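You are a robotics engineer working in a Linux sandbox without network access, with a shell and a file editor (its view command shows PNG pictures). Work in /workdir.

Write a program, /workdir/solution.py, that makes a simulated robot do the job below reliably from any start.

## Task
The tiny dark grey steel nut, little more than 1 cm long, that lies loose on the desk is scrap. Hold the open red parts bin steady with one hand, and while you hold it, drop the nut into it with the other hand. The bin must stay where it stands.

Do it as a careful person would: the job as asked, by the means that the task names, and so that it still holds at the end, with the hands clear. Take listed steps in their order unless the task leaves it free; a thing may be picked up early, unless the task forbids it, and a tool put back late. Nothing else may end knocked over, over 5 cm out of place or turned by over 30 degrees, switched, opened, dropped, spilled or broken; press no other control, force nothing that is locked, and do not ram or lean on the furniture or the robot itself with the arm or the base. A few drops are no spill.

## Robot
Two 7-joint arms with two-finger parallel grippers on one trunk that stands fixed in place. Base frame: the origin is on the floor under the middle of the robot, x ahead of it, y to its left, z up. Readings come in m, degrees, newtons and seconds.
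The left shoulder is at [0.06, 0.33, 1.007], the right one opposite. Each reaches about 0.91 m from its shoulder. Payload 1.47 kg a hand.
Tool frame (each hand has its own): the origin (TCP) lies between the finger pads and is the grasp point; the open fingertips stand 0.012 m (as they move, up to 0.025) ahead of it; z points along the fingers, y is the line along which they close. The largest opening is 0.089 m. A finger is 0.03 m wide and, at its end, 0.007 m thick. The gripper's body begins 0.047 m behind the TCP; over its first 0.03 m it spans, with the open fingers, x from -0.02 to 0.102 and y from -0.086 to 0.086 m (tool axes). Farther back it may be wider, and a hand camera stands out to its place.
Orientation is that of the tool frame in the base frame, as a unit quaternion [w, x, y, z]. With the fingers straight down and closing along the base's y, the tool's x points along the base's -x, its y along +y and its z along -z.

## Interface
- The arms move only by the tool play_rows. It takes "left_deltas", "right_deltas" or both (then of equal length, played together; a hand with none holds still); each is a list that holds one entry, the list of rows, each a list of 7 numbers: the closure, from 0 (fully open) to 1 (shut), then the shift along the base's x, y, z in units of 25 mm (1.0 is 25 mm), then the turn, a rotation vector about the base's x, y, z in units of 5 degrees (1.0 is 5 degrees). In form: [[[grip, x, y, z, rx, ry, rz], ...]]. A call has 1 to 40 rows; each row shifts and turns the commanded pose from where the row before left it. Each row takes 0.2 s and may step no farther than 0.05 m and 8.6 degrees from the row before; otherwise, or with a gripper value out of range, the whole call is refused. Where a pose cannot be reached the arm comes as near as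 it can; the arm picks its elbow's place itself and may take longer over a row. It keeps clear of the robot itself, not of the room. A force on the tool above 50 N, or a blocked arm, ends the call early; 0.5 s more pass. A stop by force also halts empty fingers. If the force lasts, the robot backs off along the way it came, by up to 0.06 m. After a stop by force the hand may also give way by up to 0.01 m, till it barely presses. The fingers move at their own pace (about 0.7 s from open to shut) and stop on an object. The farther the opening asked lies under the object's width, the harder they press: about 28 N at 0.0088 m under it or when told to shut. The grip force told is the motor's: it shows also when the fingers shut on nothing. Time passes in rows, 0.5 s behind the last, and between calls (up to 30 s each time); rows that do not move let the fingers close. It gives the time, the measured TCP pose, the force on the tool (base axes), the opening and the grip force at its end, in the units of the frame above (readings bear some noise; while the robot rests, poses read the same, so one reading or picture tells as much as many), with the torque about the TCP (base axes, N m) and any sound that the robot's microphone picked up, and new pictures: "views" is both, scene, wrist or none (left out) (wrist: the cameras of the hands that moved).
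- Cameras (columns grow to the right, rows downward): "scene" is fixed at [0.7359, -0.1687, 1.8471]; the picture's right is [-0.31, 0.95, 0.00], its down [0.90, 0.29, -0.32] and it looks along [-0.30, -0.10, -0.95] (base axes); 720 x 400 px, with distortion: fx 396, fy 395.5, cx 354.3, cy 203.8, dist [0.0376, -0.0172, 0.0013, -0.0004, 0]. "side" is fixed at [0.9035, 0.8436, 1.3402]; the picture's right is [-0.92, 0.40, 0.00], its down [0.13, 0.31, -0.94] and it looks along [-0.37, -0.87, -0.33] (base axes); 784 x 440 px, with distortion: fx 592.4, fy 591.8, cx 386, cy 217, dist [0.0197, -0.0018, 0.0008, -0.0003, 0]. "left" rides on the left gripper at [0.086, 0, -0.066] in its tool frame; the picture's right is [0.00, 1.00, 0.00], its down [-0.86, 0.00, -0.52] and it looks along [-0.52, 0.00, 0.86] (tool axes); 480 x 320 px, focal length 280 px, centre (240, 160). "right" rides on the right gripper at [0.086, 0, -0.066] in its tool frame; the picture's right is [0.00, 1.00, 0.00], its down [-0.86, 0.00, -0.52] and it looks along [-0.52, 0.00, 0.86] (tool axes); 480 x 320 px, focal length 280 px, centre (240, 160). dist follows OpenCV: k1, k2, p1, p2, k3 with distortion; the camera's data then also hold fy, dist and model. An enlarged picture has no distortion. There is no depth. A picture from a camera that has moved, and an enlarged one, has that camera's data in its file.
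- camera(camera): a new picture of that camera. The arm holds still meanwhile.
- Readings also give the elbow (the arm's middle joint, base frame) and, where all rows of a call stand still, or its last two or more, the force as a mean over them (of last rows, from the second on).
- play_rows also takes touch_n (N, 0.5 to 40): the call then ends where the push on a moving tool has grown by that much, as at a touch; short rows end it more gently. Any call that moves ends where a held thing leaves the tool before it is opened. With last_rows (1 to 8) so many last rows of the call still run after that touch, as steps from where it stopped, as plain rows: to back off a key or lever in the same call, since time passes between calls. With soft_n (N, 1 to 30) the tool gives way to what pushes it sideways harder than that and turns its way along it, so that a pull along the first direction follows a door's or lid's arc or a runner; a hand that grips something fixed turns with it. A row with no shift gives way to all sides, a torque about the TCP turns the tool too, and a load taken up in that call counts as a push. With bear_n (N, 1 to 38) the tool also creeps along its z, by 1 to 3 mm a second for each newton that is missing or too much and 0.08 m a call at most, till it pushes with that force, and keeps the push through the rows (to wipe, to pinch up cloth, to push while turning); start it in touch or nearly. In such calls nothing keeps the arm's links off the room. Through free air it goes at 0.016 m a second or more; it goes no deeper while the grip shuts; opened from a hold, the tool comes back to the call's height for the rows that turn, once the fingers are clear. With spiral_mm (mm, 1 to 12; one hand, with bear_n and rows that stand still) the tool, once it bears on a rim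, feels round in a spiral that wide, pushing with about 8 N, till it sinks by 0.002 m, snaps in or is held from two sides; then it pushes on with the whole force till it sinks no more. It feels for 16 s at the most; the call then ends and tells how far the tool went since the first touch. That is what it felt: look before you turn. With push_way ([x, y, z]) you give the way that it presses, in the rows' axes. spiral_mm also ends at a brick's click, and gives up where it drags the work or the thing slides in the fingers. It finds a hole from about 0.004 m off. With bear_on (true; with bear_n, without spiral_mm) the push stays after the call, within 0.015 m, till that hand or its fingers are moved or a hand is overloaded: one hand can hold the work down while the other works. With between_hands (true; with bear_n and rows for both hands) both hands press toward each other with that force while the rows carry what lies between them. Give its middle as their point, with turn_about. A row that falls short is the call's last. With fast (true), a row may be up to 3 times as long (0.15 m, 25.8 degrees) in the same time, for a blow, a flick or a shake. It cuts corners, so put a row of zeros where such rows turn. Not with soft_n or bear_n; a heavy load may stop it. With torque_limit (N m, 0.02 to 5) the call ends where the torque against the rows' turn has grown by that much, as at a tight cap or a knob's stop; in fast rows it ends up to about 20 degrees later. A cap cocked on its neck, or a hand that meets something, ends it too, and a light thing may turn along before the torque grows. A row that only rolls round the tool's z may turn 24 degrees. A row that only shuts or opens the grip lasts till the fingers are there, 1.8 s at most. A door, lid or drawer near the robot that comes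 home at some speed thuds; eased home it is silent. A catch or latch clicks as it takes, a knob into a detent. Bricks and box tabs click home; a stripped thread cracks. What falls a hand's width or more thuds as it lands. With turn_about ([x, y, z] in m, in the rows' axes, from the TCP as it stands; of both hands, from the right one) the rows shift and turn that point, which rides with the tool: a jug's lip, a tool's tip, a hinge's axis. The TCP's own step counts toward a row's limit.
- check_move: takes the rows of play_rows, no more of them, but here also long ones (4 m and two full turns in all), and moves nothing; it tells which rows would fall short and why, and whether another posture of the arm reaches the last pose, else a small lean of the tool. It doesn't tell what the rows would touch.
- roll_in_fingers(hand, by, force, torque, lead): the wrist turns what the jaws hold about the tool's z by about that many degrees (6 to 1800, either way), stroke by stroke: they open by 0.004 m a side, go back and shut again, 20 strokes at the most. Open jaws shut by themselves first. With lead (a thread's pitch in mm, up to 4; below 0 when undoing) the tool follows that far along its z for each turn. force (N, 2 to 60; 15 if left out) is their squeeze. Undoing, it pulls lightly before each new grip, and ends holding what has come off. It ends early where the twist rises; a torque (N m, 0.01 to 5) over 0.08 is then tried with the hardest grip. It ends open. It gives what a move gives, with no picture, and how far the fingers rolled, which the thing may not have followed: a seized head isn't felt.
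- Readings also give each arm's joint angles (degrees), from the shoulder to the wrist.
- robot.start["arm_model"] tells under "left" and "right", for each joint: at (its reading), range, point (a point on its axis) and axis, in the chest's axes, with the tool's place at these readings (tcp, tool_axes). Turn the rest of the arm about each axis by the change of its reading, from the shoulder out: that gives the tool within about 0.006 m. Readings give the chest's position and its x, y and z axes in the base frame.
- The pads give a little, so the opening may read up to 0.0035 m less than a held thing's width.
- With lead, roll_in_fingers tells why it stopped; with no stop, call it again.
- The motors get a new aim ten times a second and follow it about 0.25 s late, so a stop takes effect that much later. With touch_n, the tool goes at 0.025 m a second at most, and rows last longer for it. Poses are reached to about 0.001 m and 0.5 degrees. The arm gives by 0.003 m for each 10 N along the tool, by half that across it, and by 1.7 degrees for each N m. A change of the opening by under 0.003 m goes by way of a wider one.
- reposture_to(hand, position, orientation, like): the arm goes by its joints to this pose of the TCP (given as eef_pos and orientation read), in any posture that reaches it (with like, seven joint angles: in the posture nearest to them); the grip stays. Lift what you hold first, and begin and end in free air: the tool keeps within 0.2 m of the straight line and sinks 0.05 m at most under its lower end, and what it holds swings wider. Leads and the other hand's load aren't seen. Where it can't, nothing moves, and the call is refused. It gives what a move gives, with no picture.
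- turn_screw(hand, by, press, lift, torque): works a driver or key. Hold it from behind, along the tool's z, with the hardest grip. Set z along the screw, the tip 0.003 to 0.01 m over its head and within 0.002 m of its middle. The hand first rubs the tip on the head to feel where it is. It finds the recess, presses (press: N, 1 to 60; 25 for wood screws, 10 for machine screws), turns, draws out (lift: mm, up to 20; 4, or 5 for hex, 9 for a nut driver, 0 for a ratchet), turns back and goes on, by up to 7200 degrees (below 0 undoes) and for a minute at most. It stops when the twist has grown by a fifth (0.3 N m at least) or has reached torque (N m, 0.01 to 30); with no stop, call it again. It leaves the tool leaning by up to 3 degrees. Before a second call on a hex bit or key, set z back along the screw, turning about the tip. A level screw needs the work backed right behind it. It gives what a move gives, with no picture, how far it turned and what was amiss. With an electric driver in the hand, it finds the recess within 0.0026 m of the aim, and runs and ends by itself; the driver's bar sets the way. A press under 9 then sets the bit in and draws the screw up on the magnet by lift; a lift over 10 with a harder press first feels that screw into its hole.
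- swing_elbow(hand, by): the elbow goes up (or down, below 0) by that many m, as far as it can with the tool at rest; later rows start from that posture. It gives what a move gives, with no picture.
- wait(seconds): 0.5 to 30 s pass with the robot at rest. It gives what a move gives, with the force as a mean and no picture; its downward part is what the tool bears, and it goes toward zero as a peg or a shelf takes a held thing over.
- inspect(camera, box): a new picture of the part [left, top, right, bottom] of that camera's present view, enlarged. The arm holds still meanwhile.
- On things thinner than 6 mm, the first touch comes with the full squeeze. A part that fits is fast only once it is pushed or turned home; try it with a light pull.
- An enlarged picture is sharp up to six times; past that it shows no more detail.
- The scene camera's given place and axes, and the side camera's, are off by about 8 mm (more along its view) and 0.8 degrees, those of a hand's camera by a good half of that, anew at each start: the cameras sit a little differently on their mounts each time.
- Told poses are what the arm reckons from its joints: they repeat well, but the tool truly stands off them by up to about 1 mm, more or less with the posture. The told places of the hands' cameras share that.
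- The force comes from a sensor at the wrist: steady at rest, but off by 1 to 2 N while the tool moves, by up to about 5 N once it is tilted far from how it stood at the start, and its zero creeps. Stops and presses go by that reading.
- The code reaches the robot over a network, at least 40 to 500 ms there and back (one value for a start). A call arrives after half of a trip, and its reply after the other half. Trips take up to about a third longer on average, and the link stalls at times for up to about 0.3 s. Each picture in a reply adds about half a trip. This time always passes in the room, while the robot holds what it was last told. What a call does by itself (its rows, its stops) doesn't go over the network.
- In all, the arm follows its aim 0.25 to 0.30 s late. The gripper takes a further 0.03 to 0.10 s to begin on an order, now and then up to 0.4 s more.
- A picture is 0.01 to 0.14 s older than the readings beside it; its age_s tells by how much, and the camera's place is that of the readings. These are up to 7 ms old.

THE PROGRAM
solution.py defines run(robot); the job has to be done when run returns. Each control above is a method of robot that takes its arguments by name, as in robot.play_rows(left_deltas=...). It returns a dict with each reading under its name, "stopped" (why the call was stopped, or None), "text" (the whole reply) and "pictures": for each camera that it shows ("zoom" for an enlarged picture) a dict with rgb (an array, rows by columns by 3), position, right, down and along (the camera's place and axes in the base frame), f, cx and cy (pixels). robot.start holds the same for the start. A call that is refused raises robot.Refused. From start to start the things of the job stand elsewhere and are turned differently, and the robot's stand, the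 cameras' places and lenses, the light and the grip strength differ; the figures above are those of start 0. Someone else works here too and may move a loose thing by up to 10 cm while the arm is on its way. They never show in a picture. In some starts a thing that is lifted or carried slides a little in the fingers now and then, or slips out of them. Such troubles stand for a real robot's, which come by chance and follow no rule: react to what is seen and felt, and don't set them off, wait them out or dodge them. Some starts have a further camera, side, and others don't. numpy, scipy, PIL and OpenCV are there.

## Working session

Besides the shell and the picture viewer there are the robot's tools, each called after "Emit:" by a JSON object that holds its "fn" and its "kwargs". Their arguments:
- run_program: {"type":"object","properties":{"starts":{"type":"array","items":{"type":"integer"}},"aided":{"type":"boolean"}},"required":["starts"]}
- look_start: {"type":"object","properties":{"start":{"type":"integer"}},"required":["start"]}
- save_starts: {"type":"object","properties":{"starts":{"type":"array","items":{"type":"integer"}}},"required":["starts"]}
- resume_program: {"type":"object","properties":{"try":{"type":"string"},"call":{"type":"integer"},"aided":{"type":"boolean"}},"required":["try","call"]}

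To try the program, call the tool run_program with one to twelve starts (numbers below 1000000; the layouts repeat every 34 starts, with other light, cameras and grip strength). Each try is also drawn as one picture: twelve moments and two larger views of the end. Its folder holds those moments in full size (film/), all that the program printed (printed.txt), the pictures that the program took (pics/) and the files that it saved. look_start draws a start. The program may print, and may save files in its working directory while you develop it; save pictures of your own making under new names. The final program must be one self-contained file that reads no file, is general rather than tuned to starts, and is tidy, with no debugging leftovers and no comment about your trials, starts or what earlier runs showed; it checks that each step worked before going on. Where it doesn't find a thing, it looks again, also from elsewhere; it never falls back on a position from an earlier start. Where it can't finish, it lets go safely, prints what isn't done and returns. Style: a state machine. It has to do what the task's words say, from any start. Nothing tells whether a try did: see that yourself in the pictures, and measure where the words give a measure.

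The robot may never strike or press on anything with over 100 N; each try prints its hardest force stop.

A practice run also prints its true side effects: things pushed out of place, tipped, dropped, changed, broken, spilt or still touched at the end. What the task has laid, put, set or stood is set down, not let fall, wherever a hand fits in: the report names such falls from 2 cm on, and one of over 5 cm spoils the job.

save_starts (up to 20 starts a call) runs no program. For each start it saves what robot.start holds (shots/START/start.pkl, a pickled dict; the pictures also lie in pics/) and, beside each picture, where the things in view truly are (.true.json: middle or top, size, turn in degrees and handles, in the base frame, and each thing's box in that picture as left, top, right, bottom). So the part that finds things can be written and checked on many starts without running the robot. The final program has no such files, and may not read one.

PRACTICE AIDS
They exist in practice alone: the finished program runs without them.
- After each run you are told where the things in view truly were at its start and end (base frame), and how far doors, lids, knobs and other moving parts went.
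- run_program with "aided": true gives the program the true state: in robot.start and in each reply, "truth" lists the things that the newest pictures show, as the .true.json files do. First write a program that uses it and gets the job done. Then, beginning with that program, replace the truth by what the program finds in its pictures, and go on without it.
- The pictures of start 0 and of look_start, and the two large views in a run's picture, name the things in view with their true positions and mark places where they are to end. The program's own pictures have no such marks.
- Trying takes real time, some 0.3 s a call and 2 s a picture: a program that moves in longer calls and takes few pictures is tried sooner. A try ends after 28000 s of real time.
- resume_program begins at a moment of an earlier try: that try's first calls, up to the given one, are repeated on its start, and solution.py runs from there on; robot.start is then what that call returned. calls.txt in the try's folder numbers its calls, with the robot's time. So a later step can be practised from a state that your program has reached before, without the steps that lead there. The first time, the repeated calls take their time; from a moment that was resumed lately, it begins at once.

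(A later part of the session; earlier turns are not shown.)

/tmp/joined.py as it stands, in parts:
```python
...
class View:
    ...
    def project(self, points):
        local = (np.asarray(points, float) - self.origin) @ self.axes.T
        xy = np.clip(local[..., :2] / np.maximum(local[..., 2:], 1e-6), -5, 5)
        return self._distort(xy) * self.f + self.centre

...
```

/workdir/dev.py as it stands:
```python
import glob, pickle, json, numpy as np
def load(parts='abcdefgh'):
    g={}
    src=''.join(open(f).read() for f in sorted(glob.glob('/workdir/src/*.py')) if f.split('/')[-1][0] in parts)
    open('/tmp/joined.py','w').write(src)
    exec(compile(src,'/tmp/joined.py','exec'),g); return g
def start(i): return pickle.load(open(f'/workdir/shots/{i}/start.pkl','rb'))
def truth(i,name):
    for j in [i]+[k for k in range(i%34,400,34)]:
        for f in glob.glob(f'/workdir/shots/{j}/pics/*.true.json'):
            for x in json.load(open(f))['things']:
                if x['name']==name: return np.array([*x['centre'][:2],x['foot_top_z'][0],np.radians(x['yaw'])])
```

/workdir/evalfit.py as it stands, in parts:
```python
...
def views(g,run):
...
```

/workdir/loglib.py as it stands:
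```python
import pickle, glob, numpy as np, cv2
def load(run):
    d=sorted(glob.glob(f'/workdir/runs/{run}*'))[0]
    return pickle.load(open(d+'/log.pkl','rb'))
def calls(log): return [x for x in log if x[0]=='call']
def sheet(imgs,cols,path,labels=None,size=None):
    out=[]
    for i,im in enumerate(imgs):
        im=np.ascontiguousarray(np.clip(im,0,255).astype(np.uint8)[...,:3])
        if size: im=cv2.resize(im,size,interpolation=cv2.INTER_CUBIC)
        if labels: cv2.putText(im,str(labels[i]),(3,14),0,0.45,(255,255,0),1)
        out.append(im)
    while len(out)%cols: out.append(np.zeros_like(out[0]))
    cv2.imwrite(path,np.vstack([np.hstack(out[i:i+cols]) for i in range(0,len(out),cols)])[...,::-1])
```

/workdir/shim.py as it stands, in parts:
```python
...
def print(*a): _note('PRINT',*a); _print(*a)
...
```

Emit:
{"fn": "run_program", "kwargs": {"starts": [0,22,32,10,13,16,19,30], "aided": true}}

```text
start 0: the program ran to its end; ended at 138 s after 69 calls; force stops 0; side effects: none; picture: runs/007_start0/film.png
truly, at the start (base frame, m): reject bin middle [0.597, -0.034, 0.812], turned -161.0 degrees; conveyor clamp knob middle [0.324, -0.631, 0.794], turned to 0.0 degrees (shut 0.0, open 180.0); panel clamp knob middle [0.376, -0.631, 0.794], turned to -0.0 degrees (shut 0.0, open 180.0); red stop button middle [0.249, -0.604, 0.746], slid to -0.0 (shut 0.0, open 0.002); green start button middle [0.282, -0.604, 0.746], slid to -0.0 (shut 0.0, open 0.002); console clamp knob middle [0.024, -0.631, 0.793], turned to -0.0 degrees (shut 0.0, open 180.0); mode key switch middle [0.249, -0.577, 0.727], turned to 0.0 degrees (shut 0.0, open 90.0); grey reset button middle [0.282, -0.594, 0.72], slid to -0.0 (shut 0.0, open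 0.002); sorting clamp knob middle [-0.027, -0.631, 0.794], turned to 0.0 degrees (shut 0.0, open 180.0); emergency stop switch middle [0.411, -0.54, 0.725], slid to 0.0 (shut 0.0, open 0.006)
truly, at the end (base frame, m): slot nut middle [0.61, -0.026, 0.757], turned -161.0 degrees; reject bin middle [0.596, -0.035, 0.812], turned -162.0 degrees; panel clamp knob middle [0.376, -0.631, 0.794], turned to -0.0 degrees (shut 0.0, open 180.0); conveyor clamp knob middle [0.324, -0.631, 0.794], turned to 0.0 degrees (shut 0.0, open 180.0); emergency stop switch middle [0.411, -0.54, 0.725], slid to 0.0 (shut 0.0, open 0.006)
truly, parts that move: conveyor clamp knob turns from 0 (shut) to 180 (open) degrees: 0 at the start, 0 to 0 on the way, 0 at the end; panel clamp knob turns from 0 (shut) to 180 (open) degrees: -0 at the start, -0 to -0 on the way, -0 at the end; red stop button slides from 0 (shut) to 2 (open) mm: -0 at the start, -0 to -0 on the way, -0 at the end; green start button slides from 0 (shut) to 2 (open) mm: -0 at the start, -0 to -0 on the way, -0 at the end; console clamp knob turns from 0 (shut) to 180 (open) degrees: -0 at the start, -0 to -0 on the way, -0 at the end; mode key switch turns from 0 (shut) to 90 (open) degrees: 0 at the start, 0 to 0 on the way, 0 at the end; grey reset button slides from 0 (shut) to 2 (open) mm: -0 at the start, -0 to -0 on the way, -0 at the end; sorting clamp knob turns from 0 (shut) to 180 (open) degrees: 0 at the start, 0 to 0 on the way, 0 at the end
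carry_nut: stopped in row 13 (right hand): the held thing left the tool; the commanded pose is now the measured one
The nut slipped out of the fingers.
Done: the nut is in the bin.

start 22: the program ran to its end; ended at 130 s after 63 calls; force stops 0; side effects: none; picture: runs/007_start22/film.png
truly, at the start (base frame, m): slot nut middle [0.681, -0.382, 0.753], turned 122.0 degrees; reject bin middle [0.597, -0.203, 0.812], turned 169.0 degrees; panel clamp knob middle [0.376, -0.581, 0.794], turned to -0.0 degrees (shut 0.0, open 180.0); conveyor clamp knob middle [0.324, -0.581, 0.794], turned to 0.0 degrees (shut 0.0, open 180.0); emergency stop switch middle [0.411, -0.49, 0.725], slid to 0.0 (shut 0.0, open 0.006); green start button middle [0.282, -0.554, 0.746], slid to -0.0 (shut 0.0, open 0.002); red stop button middle [0.249, -0.554, 0.746], slid to -0.0 (shut 0.0, open 0.002)
truly, at the end (base frame, m): slot nut middle [0.595, -0.229, 0.757], turned -11.0 degrees; reject bin middle [0.6, -0.203, 0.812], turned 169.0 degrees; panel clamp knob middle [0.376, -0.581, 0.794], turned to -0.0 degrees (shut 0.0, open 180.0); conveyor clamp knob middle [0.324, -0.581, 0.794], turned to 0.0 degrees (shut 0.0, open 180.0); emergency stop switch middle [0.411, -0.49, 0.725], slid to 0.0 (shut 0.0, open 0.006); green start button middle [0.282, -0.554, 0.746], slid to -0.0 (shut 0.0, open 0.002); red stop button middle [0.249, -0.554, 0.746], slid to -0.0 (shut 0.0, open 0.002); mode key switch middle [0.249, -0.527, 0.727], turned to 0.0 degrees (shut 0.0, open 90.0); grey reset button middle [0.282, -0.544, 0.72], slid to -0.0 (shut 0.0, open 0.002)
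truly, parts that move: panel clamp knob turns from 0 (shut) to 180 (open) degrees: -0 at the start, -0 to -0 on the way, -0 at the end; conveyor clamp knob turns from 0 (shut) to 180 (open) degrees: 0 at the start, 0 to 0 on the way, 0 at the end; emergency stop switch slides from 0 (shut) to 6 (open) mm: 0 at the start, 0 to 0 on the way, 0 at the end; green start button slides from 0 (shut) to 2 (open) mm: -0 at the start, -0 to -0 on the way, -0 at the end; red stop button slides from 0 (shut) to 2 (open) mm: -0 at the start, -0 to -0 on the way, -0 at the end; mode key switch turns from 0 (shut) to 90 (open) degrees: 0 at the start, 0 to 0 on the way, 0 at the end; grey reset button slides from 0 (shut) to 2 (open) mm: -0 at the start, -0 to -0 on the way, -0 at the end; laptop's lid turns from 0 (shut) to 130 (open) degrees: -0 at the start, -0 to -0 on the way, -0 at the end
Done: the nut is in the bin.

start 32: the program ran to its end; ended at 93 s after 49 calls; force stops 0; side effects: none; picture: runs/007_start32/film.png
truly, at the start (base frame, m): slot nut middle [0.861, 0.125, 0.753], turned -115.0 degrees; reject bin middle [0.506, -0.182, 0.812], turned 79.0 degrees; blue barrel cap middle [0.5, 0.61, 0.778], turned -90.0 degrees; black workpiece middle [0.485, 0.51, 0.765], turned -90.0 degrees; red cylinder barrel middle [0.5, 0.61, 0.762], turned -90.0 degrees; blue barrel cap middle [0.5, 0.69, 0.778], turned -90.0 degrees; red workpiece middle [0.485, 0.45, 0.766], turned -90.0 degrees; black workpiece middle [0.545, 0.51, 0.765], turned -90.0 degrees; silver cylinder barrel middle [0.5, 0.69, 0.762], turned -90.0 degrees; black workpiece middle [0.483, 0.785, 0.799], turned -90.0 degrees; red workpiece middle [0.545, 0.45, 0.766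], turned -90.0 degrees; silver workpiece middle [0.485, 0.39, 0.766], turned -90.0 degrees; black cylinder barrel middle [0.58, 0.61, 0.762], turned -90.0 degrees; grey workpiece pallet middle [0.545, 0.45, 0.756], turned -90.0 degrees; black workpiece middle [0.605, 0.51, 0.765], turned -90.0 degrees
truly, at the end (base frame, m): slot nut middle [0.48, -0.193, 0.757], turned -11.0 degrees; reject bin middle [0.506, -0.183, 0.812], turned 79.0 degrees; silver workpiece middle [0.485, 0.39, 0.766], turned -90.0 degrees; red workpiece middle [0.485, 0.45, 0.766], turned -90.0 degrees; black workpiece middle [0.485, 0.51, 0.765], turned -90.0 degrees; silver workpiece middle [0.545, 0.39, 0.766], turned -90.0 degrees; red workpiece middle [0.545, 0.45, 0.766], turned -90.0 degrees; cross screwdriver middle [0.485, 0.21, 0.765], turned -87.0 degrees; grey workpiece pallet middle [0.545, 0.45, 0.756], turned -90.0 degrees; black workpiece middle [0.545, 0.51, 0.765], turned -90.0 degrees; silver workpiece middle [0.605, 0.39, 0.766], turned -90.0 degrees; blue barrel cap middle [0.5, 0.61, 0.778], turned -90.0 degrees; red workpiece middle [0.605, 0.45, 0.766], turned -90.0 degrees
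truly, parts that move: laptop's lid turns from 0 (shut) to 130 (open) degrees: -0 at the start, -0 to -0 on the way, -0 at the end; test key slides from 0 (shut) to 2 (open) mm: -0 at the start, -0 to -0 on the way, -0 at the end; swing key slides from 0 (shut) to 2 (open) mm: -0 at the start, -0 to -0 on the way, -0 at the end; feed key slides from 0 (shut) to 2 (open) mm: -0 at the start, -0 to -0 on the way, -0 at the end
Done: the nut is in the bin.

start 10: the program ran to its end; ended at 103 s after 49 calls; force stops 0; side effects: none; picture: runs/007_start10/film.png
truly, at the start (base frame, m): reject bin middle [0.664, 0.135, 0.812], turned 174.0 degrees; conveyor clamp knob middle [0.324, -0.531, 0.794], turned to 0.0 degrees (shut 0.0, open 180.0); panel clamp knob middle [0.376, -0.531, 0.794], turned to -0.0 degrees (shut 0.0, open 180.0); green start button middle [0.282, -0.504, 0.746], slid to -0.0 (shut 0.0, open 0.002); red stop button middle [0.249, -0.504, 0.746], slid to -0.0 (shut 0.0, open 0.002); black workpiece middle [0.542, -0.87, 0.849], turned 180.0 degrees; grey reset button middle [0.282, -0.494, 0.72], slid to -0.0 (shut 0.0, open 0.002); mode key switch middle [0.249, -0.477, 0.727], turned to 0.0 degrees (shut 0.0, open 90.0)
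truly, at the end (base frame, m): slot nut middle [0.67, 0.109, 0.757], turned -5.0 degrees; reject bin middle [0.664, 0.134, 0.812], turned 174.0 degrees; panel clamp knob middle [0.376, -0.531, 0.794], turned to -0.0 degrees (shut 0.0, open 180.0); conveyor clamp knob middle [0.324, -0.531, 0.794], turned to 0.0 degrees (shut 0.0, open 180.0); green start button middle [0.282, -0.504, 0.746], slid to -0.0 (shut 0.0, open 0.002); emergency stop switch middle [0.411, -0.44, 0.725], slid to 0.0 (shut 0.0, open 0.006); red stop button middle [0.249, -0.504, 0.746], slid to -0.0 (shut 0.0, open 0.002); mode key switch middle [0.249, -0.477, 0.727], turned to 0.0 degrees (shut 0.0, open 90.0); grey reset button middle [0.282, -0.494, 0.72], slid to -0.0 (shut 0.0, open 0.002)
truly, parts that move: conveyor clamp knob turns from 0 (shut) to 180 (open) degrees: 0 at the start, 0 to 0 on the way, 0 at the end; panel clamp knob turns from 0 (shut) to 180 (open) degrees: -0 at the start, -0 to -0 on the way, -0 at the end; green start button slides from 0 (shut) to 2 (open) mm: -0 at the start, -0 to -0 on the way, -0 at the end; red stop button slides from 0 (shut) to 2 (open) mm: -0 at the start, -0 to -0 on the way, -0 at the end; grey reset button slides from 0 (shut) to 2 (open) mm: -0 at the start, -0 to -0 on the way, -0 at the end; mode key switch turns from 0 (shut) to 90 (open) degrees: 0 at the start, 0 to 0 on the way, 0 at the end; emergency stop switch slides from 0 (shut) to 6 (open) mm: 0 at the start, 0 to 0 on the way, 0 at the end; laptop's lid turns from 0 (shut) to 130 (open) degrees: -0 at the start, -0 to -0 on the way, -0 at the end
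Done: the nut is in the bin.

start 13: the program ran to its end; ended at 109 s after 49 calls; force stops 0; side effects: none; picture: runs/007_start13/film.png
truly, at the start (base frame, m): slot nut middle [0.562, -0.385, 0.753], turned 163.0 degrees; reject bin middle [0.596, -0.16, 0.812], turned -90.0 degrees; panel clamp knob middle [0.376, -0.631, 0.794], turned to -0.0 degrees (shut 0.0, open 180.0); conveyor clamp knob middle [0.324, -0.631, 0.794], turned to 0.0 degrees (shut 0.0, open 180.0); emergency stop switch middle [0.411, -0.54, 0.725], slid to 0.0 (shut 0.0, open 0.006); mode key switch middle [0.249, -0.576, 0.727], turned to 0.0 degrees (shut 0.0, open 90.0)
truly, at the end (base frame, m): slot nut middle [0.595, -0.161, 0.757], turned 90.0 degrees; reject bin middle [0.597, -0.16, 0.812], turned -89.0 degrees; panel clamp knob middle [0.376, -0.631, 0.794], turned to -0.0 degrees (shut 0.0, open 180.0); conveyor clamp knob middle [0.324, -0.631, 0.794], turned to 0.0 degrees (shut 0.0, open 180.0); emergency stop switch middle [0.411, -0.54, 0.725], slid to 0.0 (shut 0.0, open 0.006); green start button middle [0.282, -0.604, 0.746], slid to -0.0 (shut 0.0, open 0.002)
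truly, parts that move: panel clamp knob turns from 0 (shut) to 180 (open) degrees: -0 at the start, -0 to -0 on the way, -0 at the end; conveyor clamp knob turns from 0 (shut) to 180 (open) degrees: 0 at the start, 0 to 0 on the way, 0 at the end; emergency stop switch slides from 0 (shut) to 6 (open) mm: 0 at the start, 0 to 0 on the way, 0 at the end; mode key switch turns from 0 (shut) to 90 (open) degrees: 0 at the start, 0 to 0 on the way, 0 at the end; laptop's lid turns from 0 (shut) to 130 (open) degrees: -0 at the start, -0 to -0 on the way, -0 at the end; handling clamp knob turns from 0 (shut) to 180 (open) degrees: 0 at the start, 0 to 0 on the way, 0 at the end; feed clamp knob turns from 0 (shut) to 180 (open) degrees: -0 at the start, -0 to -0 on the way, -0 at the end; green start button slides from 0 (shut) to 2 (open) mm: -0 at the start, -0 to -0 on the way, -0 at the end
Done: the nut is in the bin.

start 16: the program ran to its end; ended at 121 s after 66 calls; force stops 0; side effects: none; picture: runs/007_start16/film.png
truly, at the start (base frame, m): reject bin middle [0.619, 0.096, 0.812], turned 125.0 degrees; conveyor clamp knob middle [0.324, -0.581, 0.794], turned to 0.0 degrees (shut 0.0, open 180.0); panel clamp knob middle [0.376, -0.581, 0.794], turned to -0.0 degrees (shut 0.0, open 180.0); green start button middle [0.282, -0.554, 0.746], slid to -0.0 (shut 0.0, open 0.002); red stop button middle [0.249, -0.554, 0.746], slid to -0.0 (shut 0.0, open 0.002)
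truly, at the end (base frame, m): slot nut middle [0.617, 0.052, 0.757], turned -54.0 degrees; reject bin middle [0.62, 0.097, 0.812], turned 125.0 degrees; panel clamp knob middle [0.376, -0.581, 0.794], turned to -0.0 degrees (shut 0.0, open 180.0); conveyor clamp knob middle [0.324, -0.581, 0.794], turned to 0.0 degrees (shut 0.0, open 180.0); emergency stop switch middle [0.411, -0.49, 0.725], slid to 0.0 (shut 0.0, open 0.006); green start button middle [0.282, -0.554, 0.746], slid to -0.0 (shut 0.0, open 0.002); red stop button middle [0.249, -0.554, 0.746], slid to -0.0 (shut 0.0, open 0.002); mode key switch middle [0.249, -0.527, 0.727], turned to 0.0 degrees (shut 0.0, open 90.0); grey reset button middle [0.282, -0.544, 0.72], slid to -0.0 (shut 0.0, open 0.002)
truly, parts that move: conveyor clamp knob turns from 0 (shut) to 180 (open) degrees: 0 at the start, 0 to 0 on the way, 0 at the end; panel clamp knob turns from 0 (shut) to 180 (open) degrees: -0 at the start, -0 to -0 on the way, -0 at the end; green start button slides from 0 (shut) to 2 (open) mm: -0 at the start, -0 to -0 on the way, -0 at the end; red stop button slides from 0 (shut) to 2 (open) mm: -0 at the start, -0 to -0 on the way, -0 at the end; emergency stop switch slides from 0 (shut) to 6 (open) mm: 0 at the start, 0 to 0 on the way, 0 at the end; mode key switch turns from 0 (shut) to 90 (open) degrees: 0 at the start, 0 to 0 on the way, 0 at the end; feed clamp knob turns from 0 (shut) to 180 (open) degrees: -0 at the start, -0 to -0 on the way, -0 at the end; handling clamp knob turns from 0 (shut) to 180 (open) degrees: 0 at the start, 0 to 0 on the way, 0 at the end
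carry_nut: stopped in row 10 (right hand): the held thing left the tool; the commanded pose is now the measured one
The nut slipped out of the fingers.
The nut slipped out of the fingers.
Done: the nut is in the bin.

start 19: the program ran to its end; ended at 104 s after 60 calls; force stops 0; side effects: none; picture: runs/007_start19/film.png
truly, at the start (base frame, m): slot nut middle [0.661, -0.416, 0.753], turned 6.0 degrees; reject bin middle [0.585, -0.228, 0.812], turned 96.0 degrees; panel clamp knob middle [0.376, -0.631, 0.794], turned to -0.0 degrees (shut 0.0, open 180.0); conveyor clamp knob middle [0.324, -0.631, 0.794], turned to 0.0 degrees (shut 0.0, open 180.0); emergency stop switch middle [0.411, -0.54, 0.725], slid to 0.0 (shut 0.0, open 0.006); green start button middle [0.282, -0.604, 0.746], slid to -0.0 (shut 0.0, open 0.002); red stop button middle [0.249, -0.604, 0.746], slid to -0.0 (shut 0.0, open 0.002); grey reset button middle [0.282, -0.593, 0.72], slid to -0.0 (shut 0.0, open 0.002); mode key switch middle [0.249, -0.576, 0.727], turned to 0.0 degrees (shut 0.0, open 90.0); handling clamp knob middle [0.674, -0.631, 0.794], turned to 0.0 degrees (shut 0.0, open 180.0)
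truly, at the end (base frame, m): slot nut middle [0.585, -0.225, 0.757], turned -91.0 degrees; reject bin middle [0.585, -0.229, 0.812], turned 95.0 degrees; panel clamp knob middle [0.376, -0.631, 0.794], turned to -0.0 degrees (shut 0.0, open 180.0); conveyor clamp knob middle [0.324, -0.631, 0.794], turned to 0.0 degrees (shut 0.0, open 180.0); emergency stop switch middle [0.411, -0.54, 0.725], slid to 0.0 (shut 0.0, open 0.006)
truly, parts that move: panel clamp knob turns from 0 (shut) to 180 (open) degrees: -0 at the start, -0 to -0 on the way, -0 at the end; conveyor clamp knob turns from 0 (shut) to 180 (open) degrees: 0 at the start, 0 to 0 on the way, 0 at the end; emergency stop switch slides from 0 (shut) to 6 (open) mm: 0 at the start, 0 to 0 on the way, 0 at the end; green start button slides from 0 (shut) to 2 (open) mm: -0 at the start, -0 to -0 on the way, -0 at the end; red stop button slides from 0 (shut) to 2 (open) mm: -0 at the start, -0 to -0 on the way, -0 at the end; grey reset button slides from 0 (shut) to 2 (open) mm: -0 at the start, -0 to -0 on the way, -0 at the end; mode key switch turns from 0 (shut) to 90 (open) degrees: 0 at the start, 0 to 0 on the way, 0 at the end; handling clamp knob turns from 0 (shut) to 180 (open) degrees: 0 at the start, 0 to 0 on the way, 0 at the end
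Done: the nut is in the bin.

start 30: the program ran to its end; ended at 717 s after 371 calls; force stops 0; side effects: none; picture: runs/007_start30/film.png
truly, at the start (base frame, m): slot nut middle [0.585, -0.367, 0.753], turned -46.0 degrees; reject bin middle [0.625, -0.209, 0.812], turned 3.0 degrees; panel clamp knob middle [0.376, -0.581, 0.794], turned to -0.0 degrees (shut 0.0, open 180.0); conveyor clamp knob middle [0.324, -0.581, 0.794], turned to 0.0 degrees (shut 0.0, open 180.0); emergency stop switch middle [0.411, -0.49, 0.725], slid to 0.0 (shut 0.0, open 0.006); handling clamp knob middle [0.674, -0.581, 0.794], turned to 0.0 degrees (shut 0.0, open 180.0); green start button middle [0.282, -0.554, 0.746], slid to -0.0 (shut 0.0, open 0.002); red stop button middle [0.249, -0.554, 0.746], slid to -0.0 (shut 0.0, open 0.002); grey reset button middle [0.282, -0.544, 0.72], slid to -0.0 (shut 0.0, open 0.002); feed clamp knob middle [0.726, -0.581, 0.794], turned to -0.0 degrees (shut 0.0, open 180.0)
truly, at the end (base frame, m): slot nut middle [0.601, -0.348, 0.753], turned -53.0 degrees; reject bin middle [0.621, -0.204, 0.812], turned 8.0 degrees; panel clamp knob middle [0.376, -0.581, 0.794], turned to -0.0 degrees (shut 0.0, open 180.0); conveyor clamp knob middle [0.324, -0.581, 0.794], turned to 0.0 degrees (shut 0.0, open 180.0); emergency stop switch middle [0.411, -0.49, 0.725], slid to 0.0 (shut 0.0, open 0.006); green start button middle [0.282, -0.554, 0.746], slid to -0.0 (shut 0.0, open 0.002); red stop button middle [0.249, -0.554, 0.746], slid to -0.0 (shut 0.0, open 0.002); mode key switch middle [0.249, -0.527, 0.727], turned to 0.0 degrees (shut 0.0, open 90.0); grey reset button middle [0.282, -0.544, 0.72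], slid to -0.0 (shut 0.0, open 0.002)
truly, parts that move: panel clamp knob turns from 0 (shut) to 180 (open) degrees: -0 at the start, -0 to -0 on the way, -0 at the end; conveyor clamp knob turns from 0 (shut) to 180 (open) degrees: 0 at the start, 0 to 0 on the way, 0 at the end; emergency stop switch slides from 0 (shut) to 6 (open) mm: 0 at the start, 0 to 0 on the way, 0 at the end; handling clamp knob turns from 0 (shut) to 180 (open) degrees: 0 at the start, 0 to 0 on the way, 0 at the end; green start button slides from 0 (shut) to 2 (open) mm: -0 at the start, -0 to -0 on the way, -0 at the end; red stop button slides from 0 (shut) to 2 (open) mm: -0 at the start, -0 to -0 on the way, -0 at the end; grey reset button slides from 0 (shut) to 2 (open) mm: -0 at the start, -0 to -0 on the way, -0 at the end; feed clamp knob turns from 0 (shut) to 180 (open) degrees: -0 at the start, -0 to -0 on the way, -0 at the end
carry_nut: stopped in row 13 (right hand): the held thing left the tool; the commanded pose is now the measured one
The nut slipped out of the fingers.
Giving up: too many tries at approach_nut.
Not done: the nut was not seen in the bin.
```

```bash
cd /workdir && python3 rep.py 7 | cut -c1-500
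```

```text
007_start0 t=138 sv ch sb hb[l 2mm z-1 -0d] sn(0.98/1/0) an(0.99/1/0)(0.85/1/0) gn[l0 o12.0] cn REC LOST sn(0.89/1/5) an(0.72/2/0)(0.55/0/0) gn[l0 o8.0] cn dn sn(0.83/1/0) F
007_start10 t=103 sv ch sb hb[l 1mm z-6 0d] sn(0.98/1/1) an(0.98/1/1)(0.89/3/1) gn[l15 o8.0] cn dn sn(0.82/2/0) F
007_start13 t=109 sv ch sb hb[l 2mm z-3 1d] sn(0.92/1/1) an(0.99/1/1)(0.72/2/2) gn[l0 o8.1] cn dn sn(0.85/3/0) F
007_start16 t=120 sv ch sb hb[l 1mm z-1 -1d] sn(0.92/2/0) an(0.79/3/4)(0.69/3/2) gn[l-30 o12.0] cn REC LOST sn(0.91/2/0) an(0.97/1/1)(0.90/1/1) gn[l22 o7.9] cn LOST sn(0.90/1/0) F
007_start19 t=104 sv ch sb hb[l 1mm z+2 1d] sn(0.88/1/1) an(0.25/0/1) sn(0.83/1/3) an(0.42/1/2)(0.75/2/1) gn[l0 o8.0] cn dn sn(0.83/1/1) F
007_start22 t=130 sv ch sb hb[l 1mm z-1 0d] sn(0.91/1/0) an(0.56/2/0)(0.05/78/1) sn(0.78/2/1) an(0.97/1/3)(0.83/1/3) gn[l0 o7.9] cn dn sn(0.77/1/0) F
007_start30 t=717 sv ch sb hb[l 2mm z-2 -0d] sn(0.80/1/0) an(0.89/3/0)(0.06/85/83) sn(0.96/2/0) an(0.75/2/0)(0.49/1/0) gn[l0 o14.4] cn REC LOST sn(0.61/2/0) an ch sb hb[l 2mm z-2 0d] sn(0.71/1/0) an ch sb hb[l 2mm z-2 -0d] sn(0.73/1/0) an ch sb hb[l 2mm z-2 -0d] sn(0.70/1/0) an ch sb hb[l 3mm z-2 0d] sn(0.68/1/0) an ch sb hb[l 2mm z-2 -0d] sn(0.73/1/1) an ch sb hb[l 2mm z-2 0d] sn(0.74/1/1) an ch sb hb[l 2mm z-2 0d] sn(0.66/1/1) an ch sb hb[l 3mm z-2 -0d] sn(0.69/1/1) an ch sb hb[l 2mm z-2 0d] s
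007_start32 t=93 sv ch sb hb[r 1mm z-1 0d] sn(0.74/1/1) an(0.93/1/0)(0.90/1/0) gn[l29 o12.1] cn dn sn(0.94/1/1) F
```

```bash
cd /workdir
python3 - <<'E'
import dev
from evalfit import *
g=dev.load('abcde')
ims=[];lab=[]
V=views(g,'007_start30'); 
print([(d['n'],d['kind'][0],d['side'][0]) for d in V][:24])
for d in V:
    if d['n'] in (4,): ims.append(d['view'].rgb); lab.append(f"30:{d['n']}")
r=[d for d in V if d['side']=='right' and d['kind']=='camera']
for d in r[6:8]: ims.append(d['view'].rgb); lab.append(f"30:{d['n']}")
for i,cam in ((33,'scene'),(22,'scene'),(26,'scene'),(13,'scene'),(0,'side'),(9,'side')):
    v=g['View'](dev.start(i)['pictures'][cam]); b=dev.truth(i,'reject bin'); c=v.project(b[:3]+[0,0,.06]); s=v.f[0]/np.linalg.norm(b[:3]-v.origin)*0.13; k=160/s
    ims.append(cv2.warpAffine(v.rgb,np.array([[k,0,240-k*c[0]],[0,k,160-k*c[1]]]),(480,320),flags=cv2.INTER_CUBIC)); lab.append(f'{i} {cam}')
sheet([255*(np.clip(i,0,255)/255)**0.7 for i in ims],3,'pics/a.png',lab)
E
```

```text
[(4, 'c', 'l'), (8, 'c', 'l'), (10, 'c', 'l'), (12, 'c', 'l'), (17, 'c', 'r'), (18, 'i', 'r'), (22, 'c', 'r'), (23, 'i', 'r'), (25, 'c', 'r'), (26, 'i', 'r'), (31, 'c', 'r'), (32, 'i', 'r'), (36, 'c', 'r'), (37, 'i', 'r'), (39, 'c', 'r'), (40, 'i', 'r'), (51, 'c', 'r'), (52, 'i', 'r'), (63, 'c', 'l'), (67, 'c', 'l'), (69, 'c', 'l'), (71, 'c', 'l'), (77, 'c', 'r'), (78, 'i', 'r')]
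```

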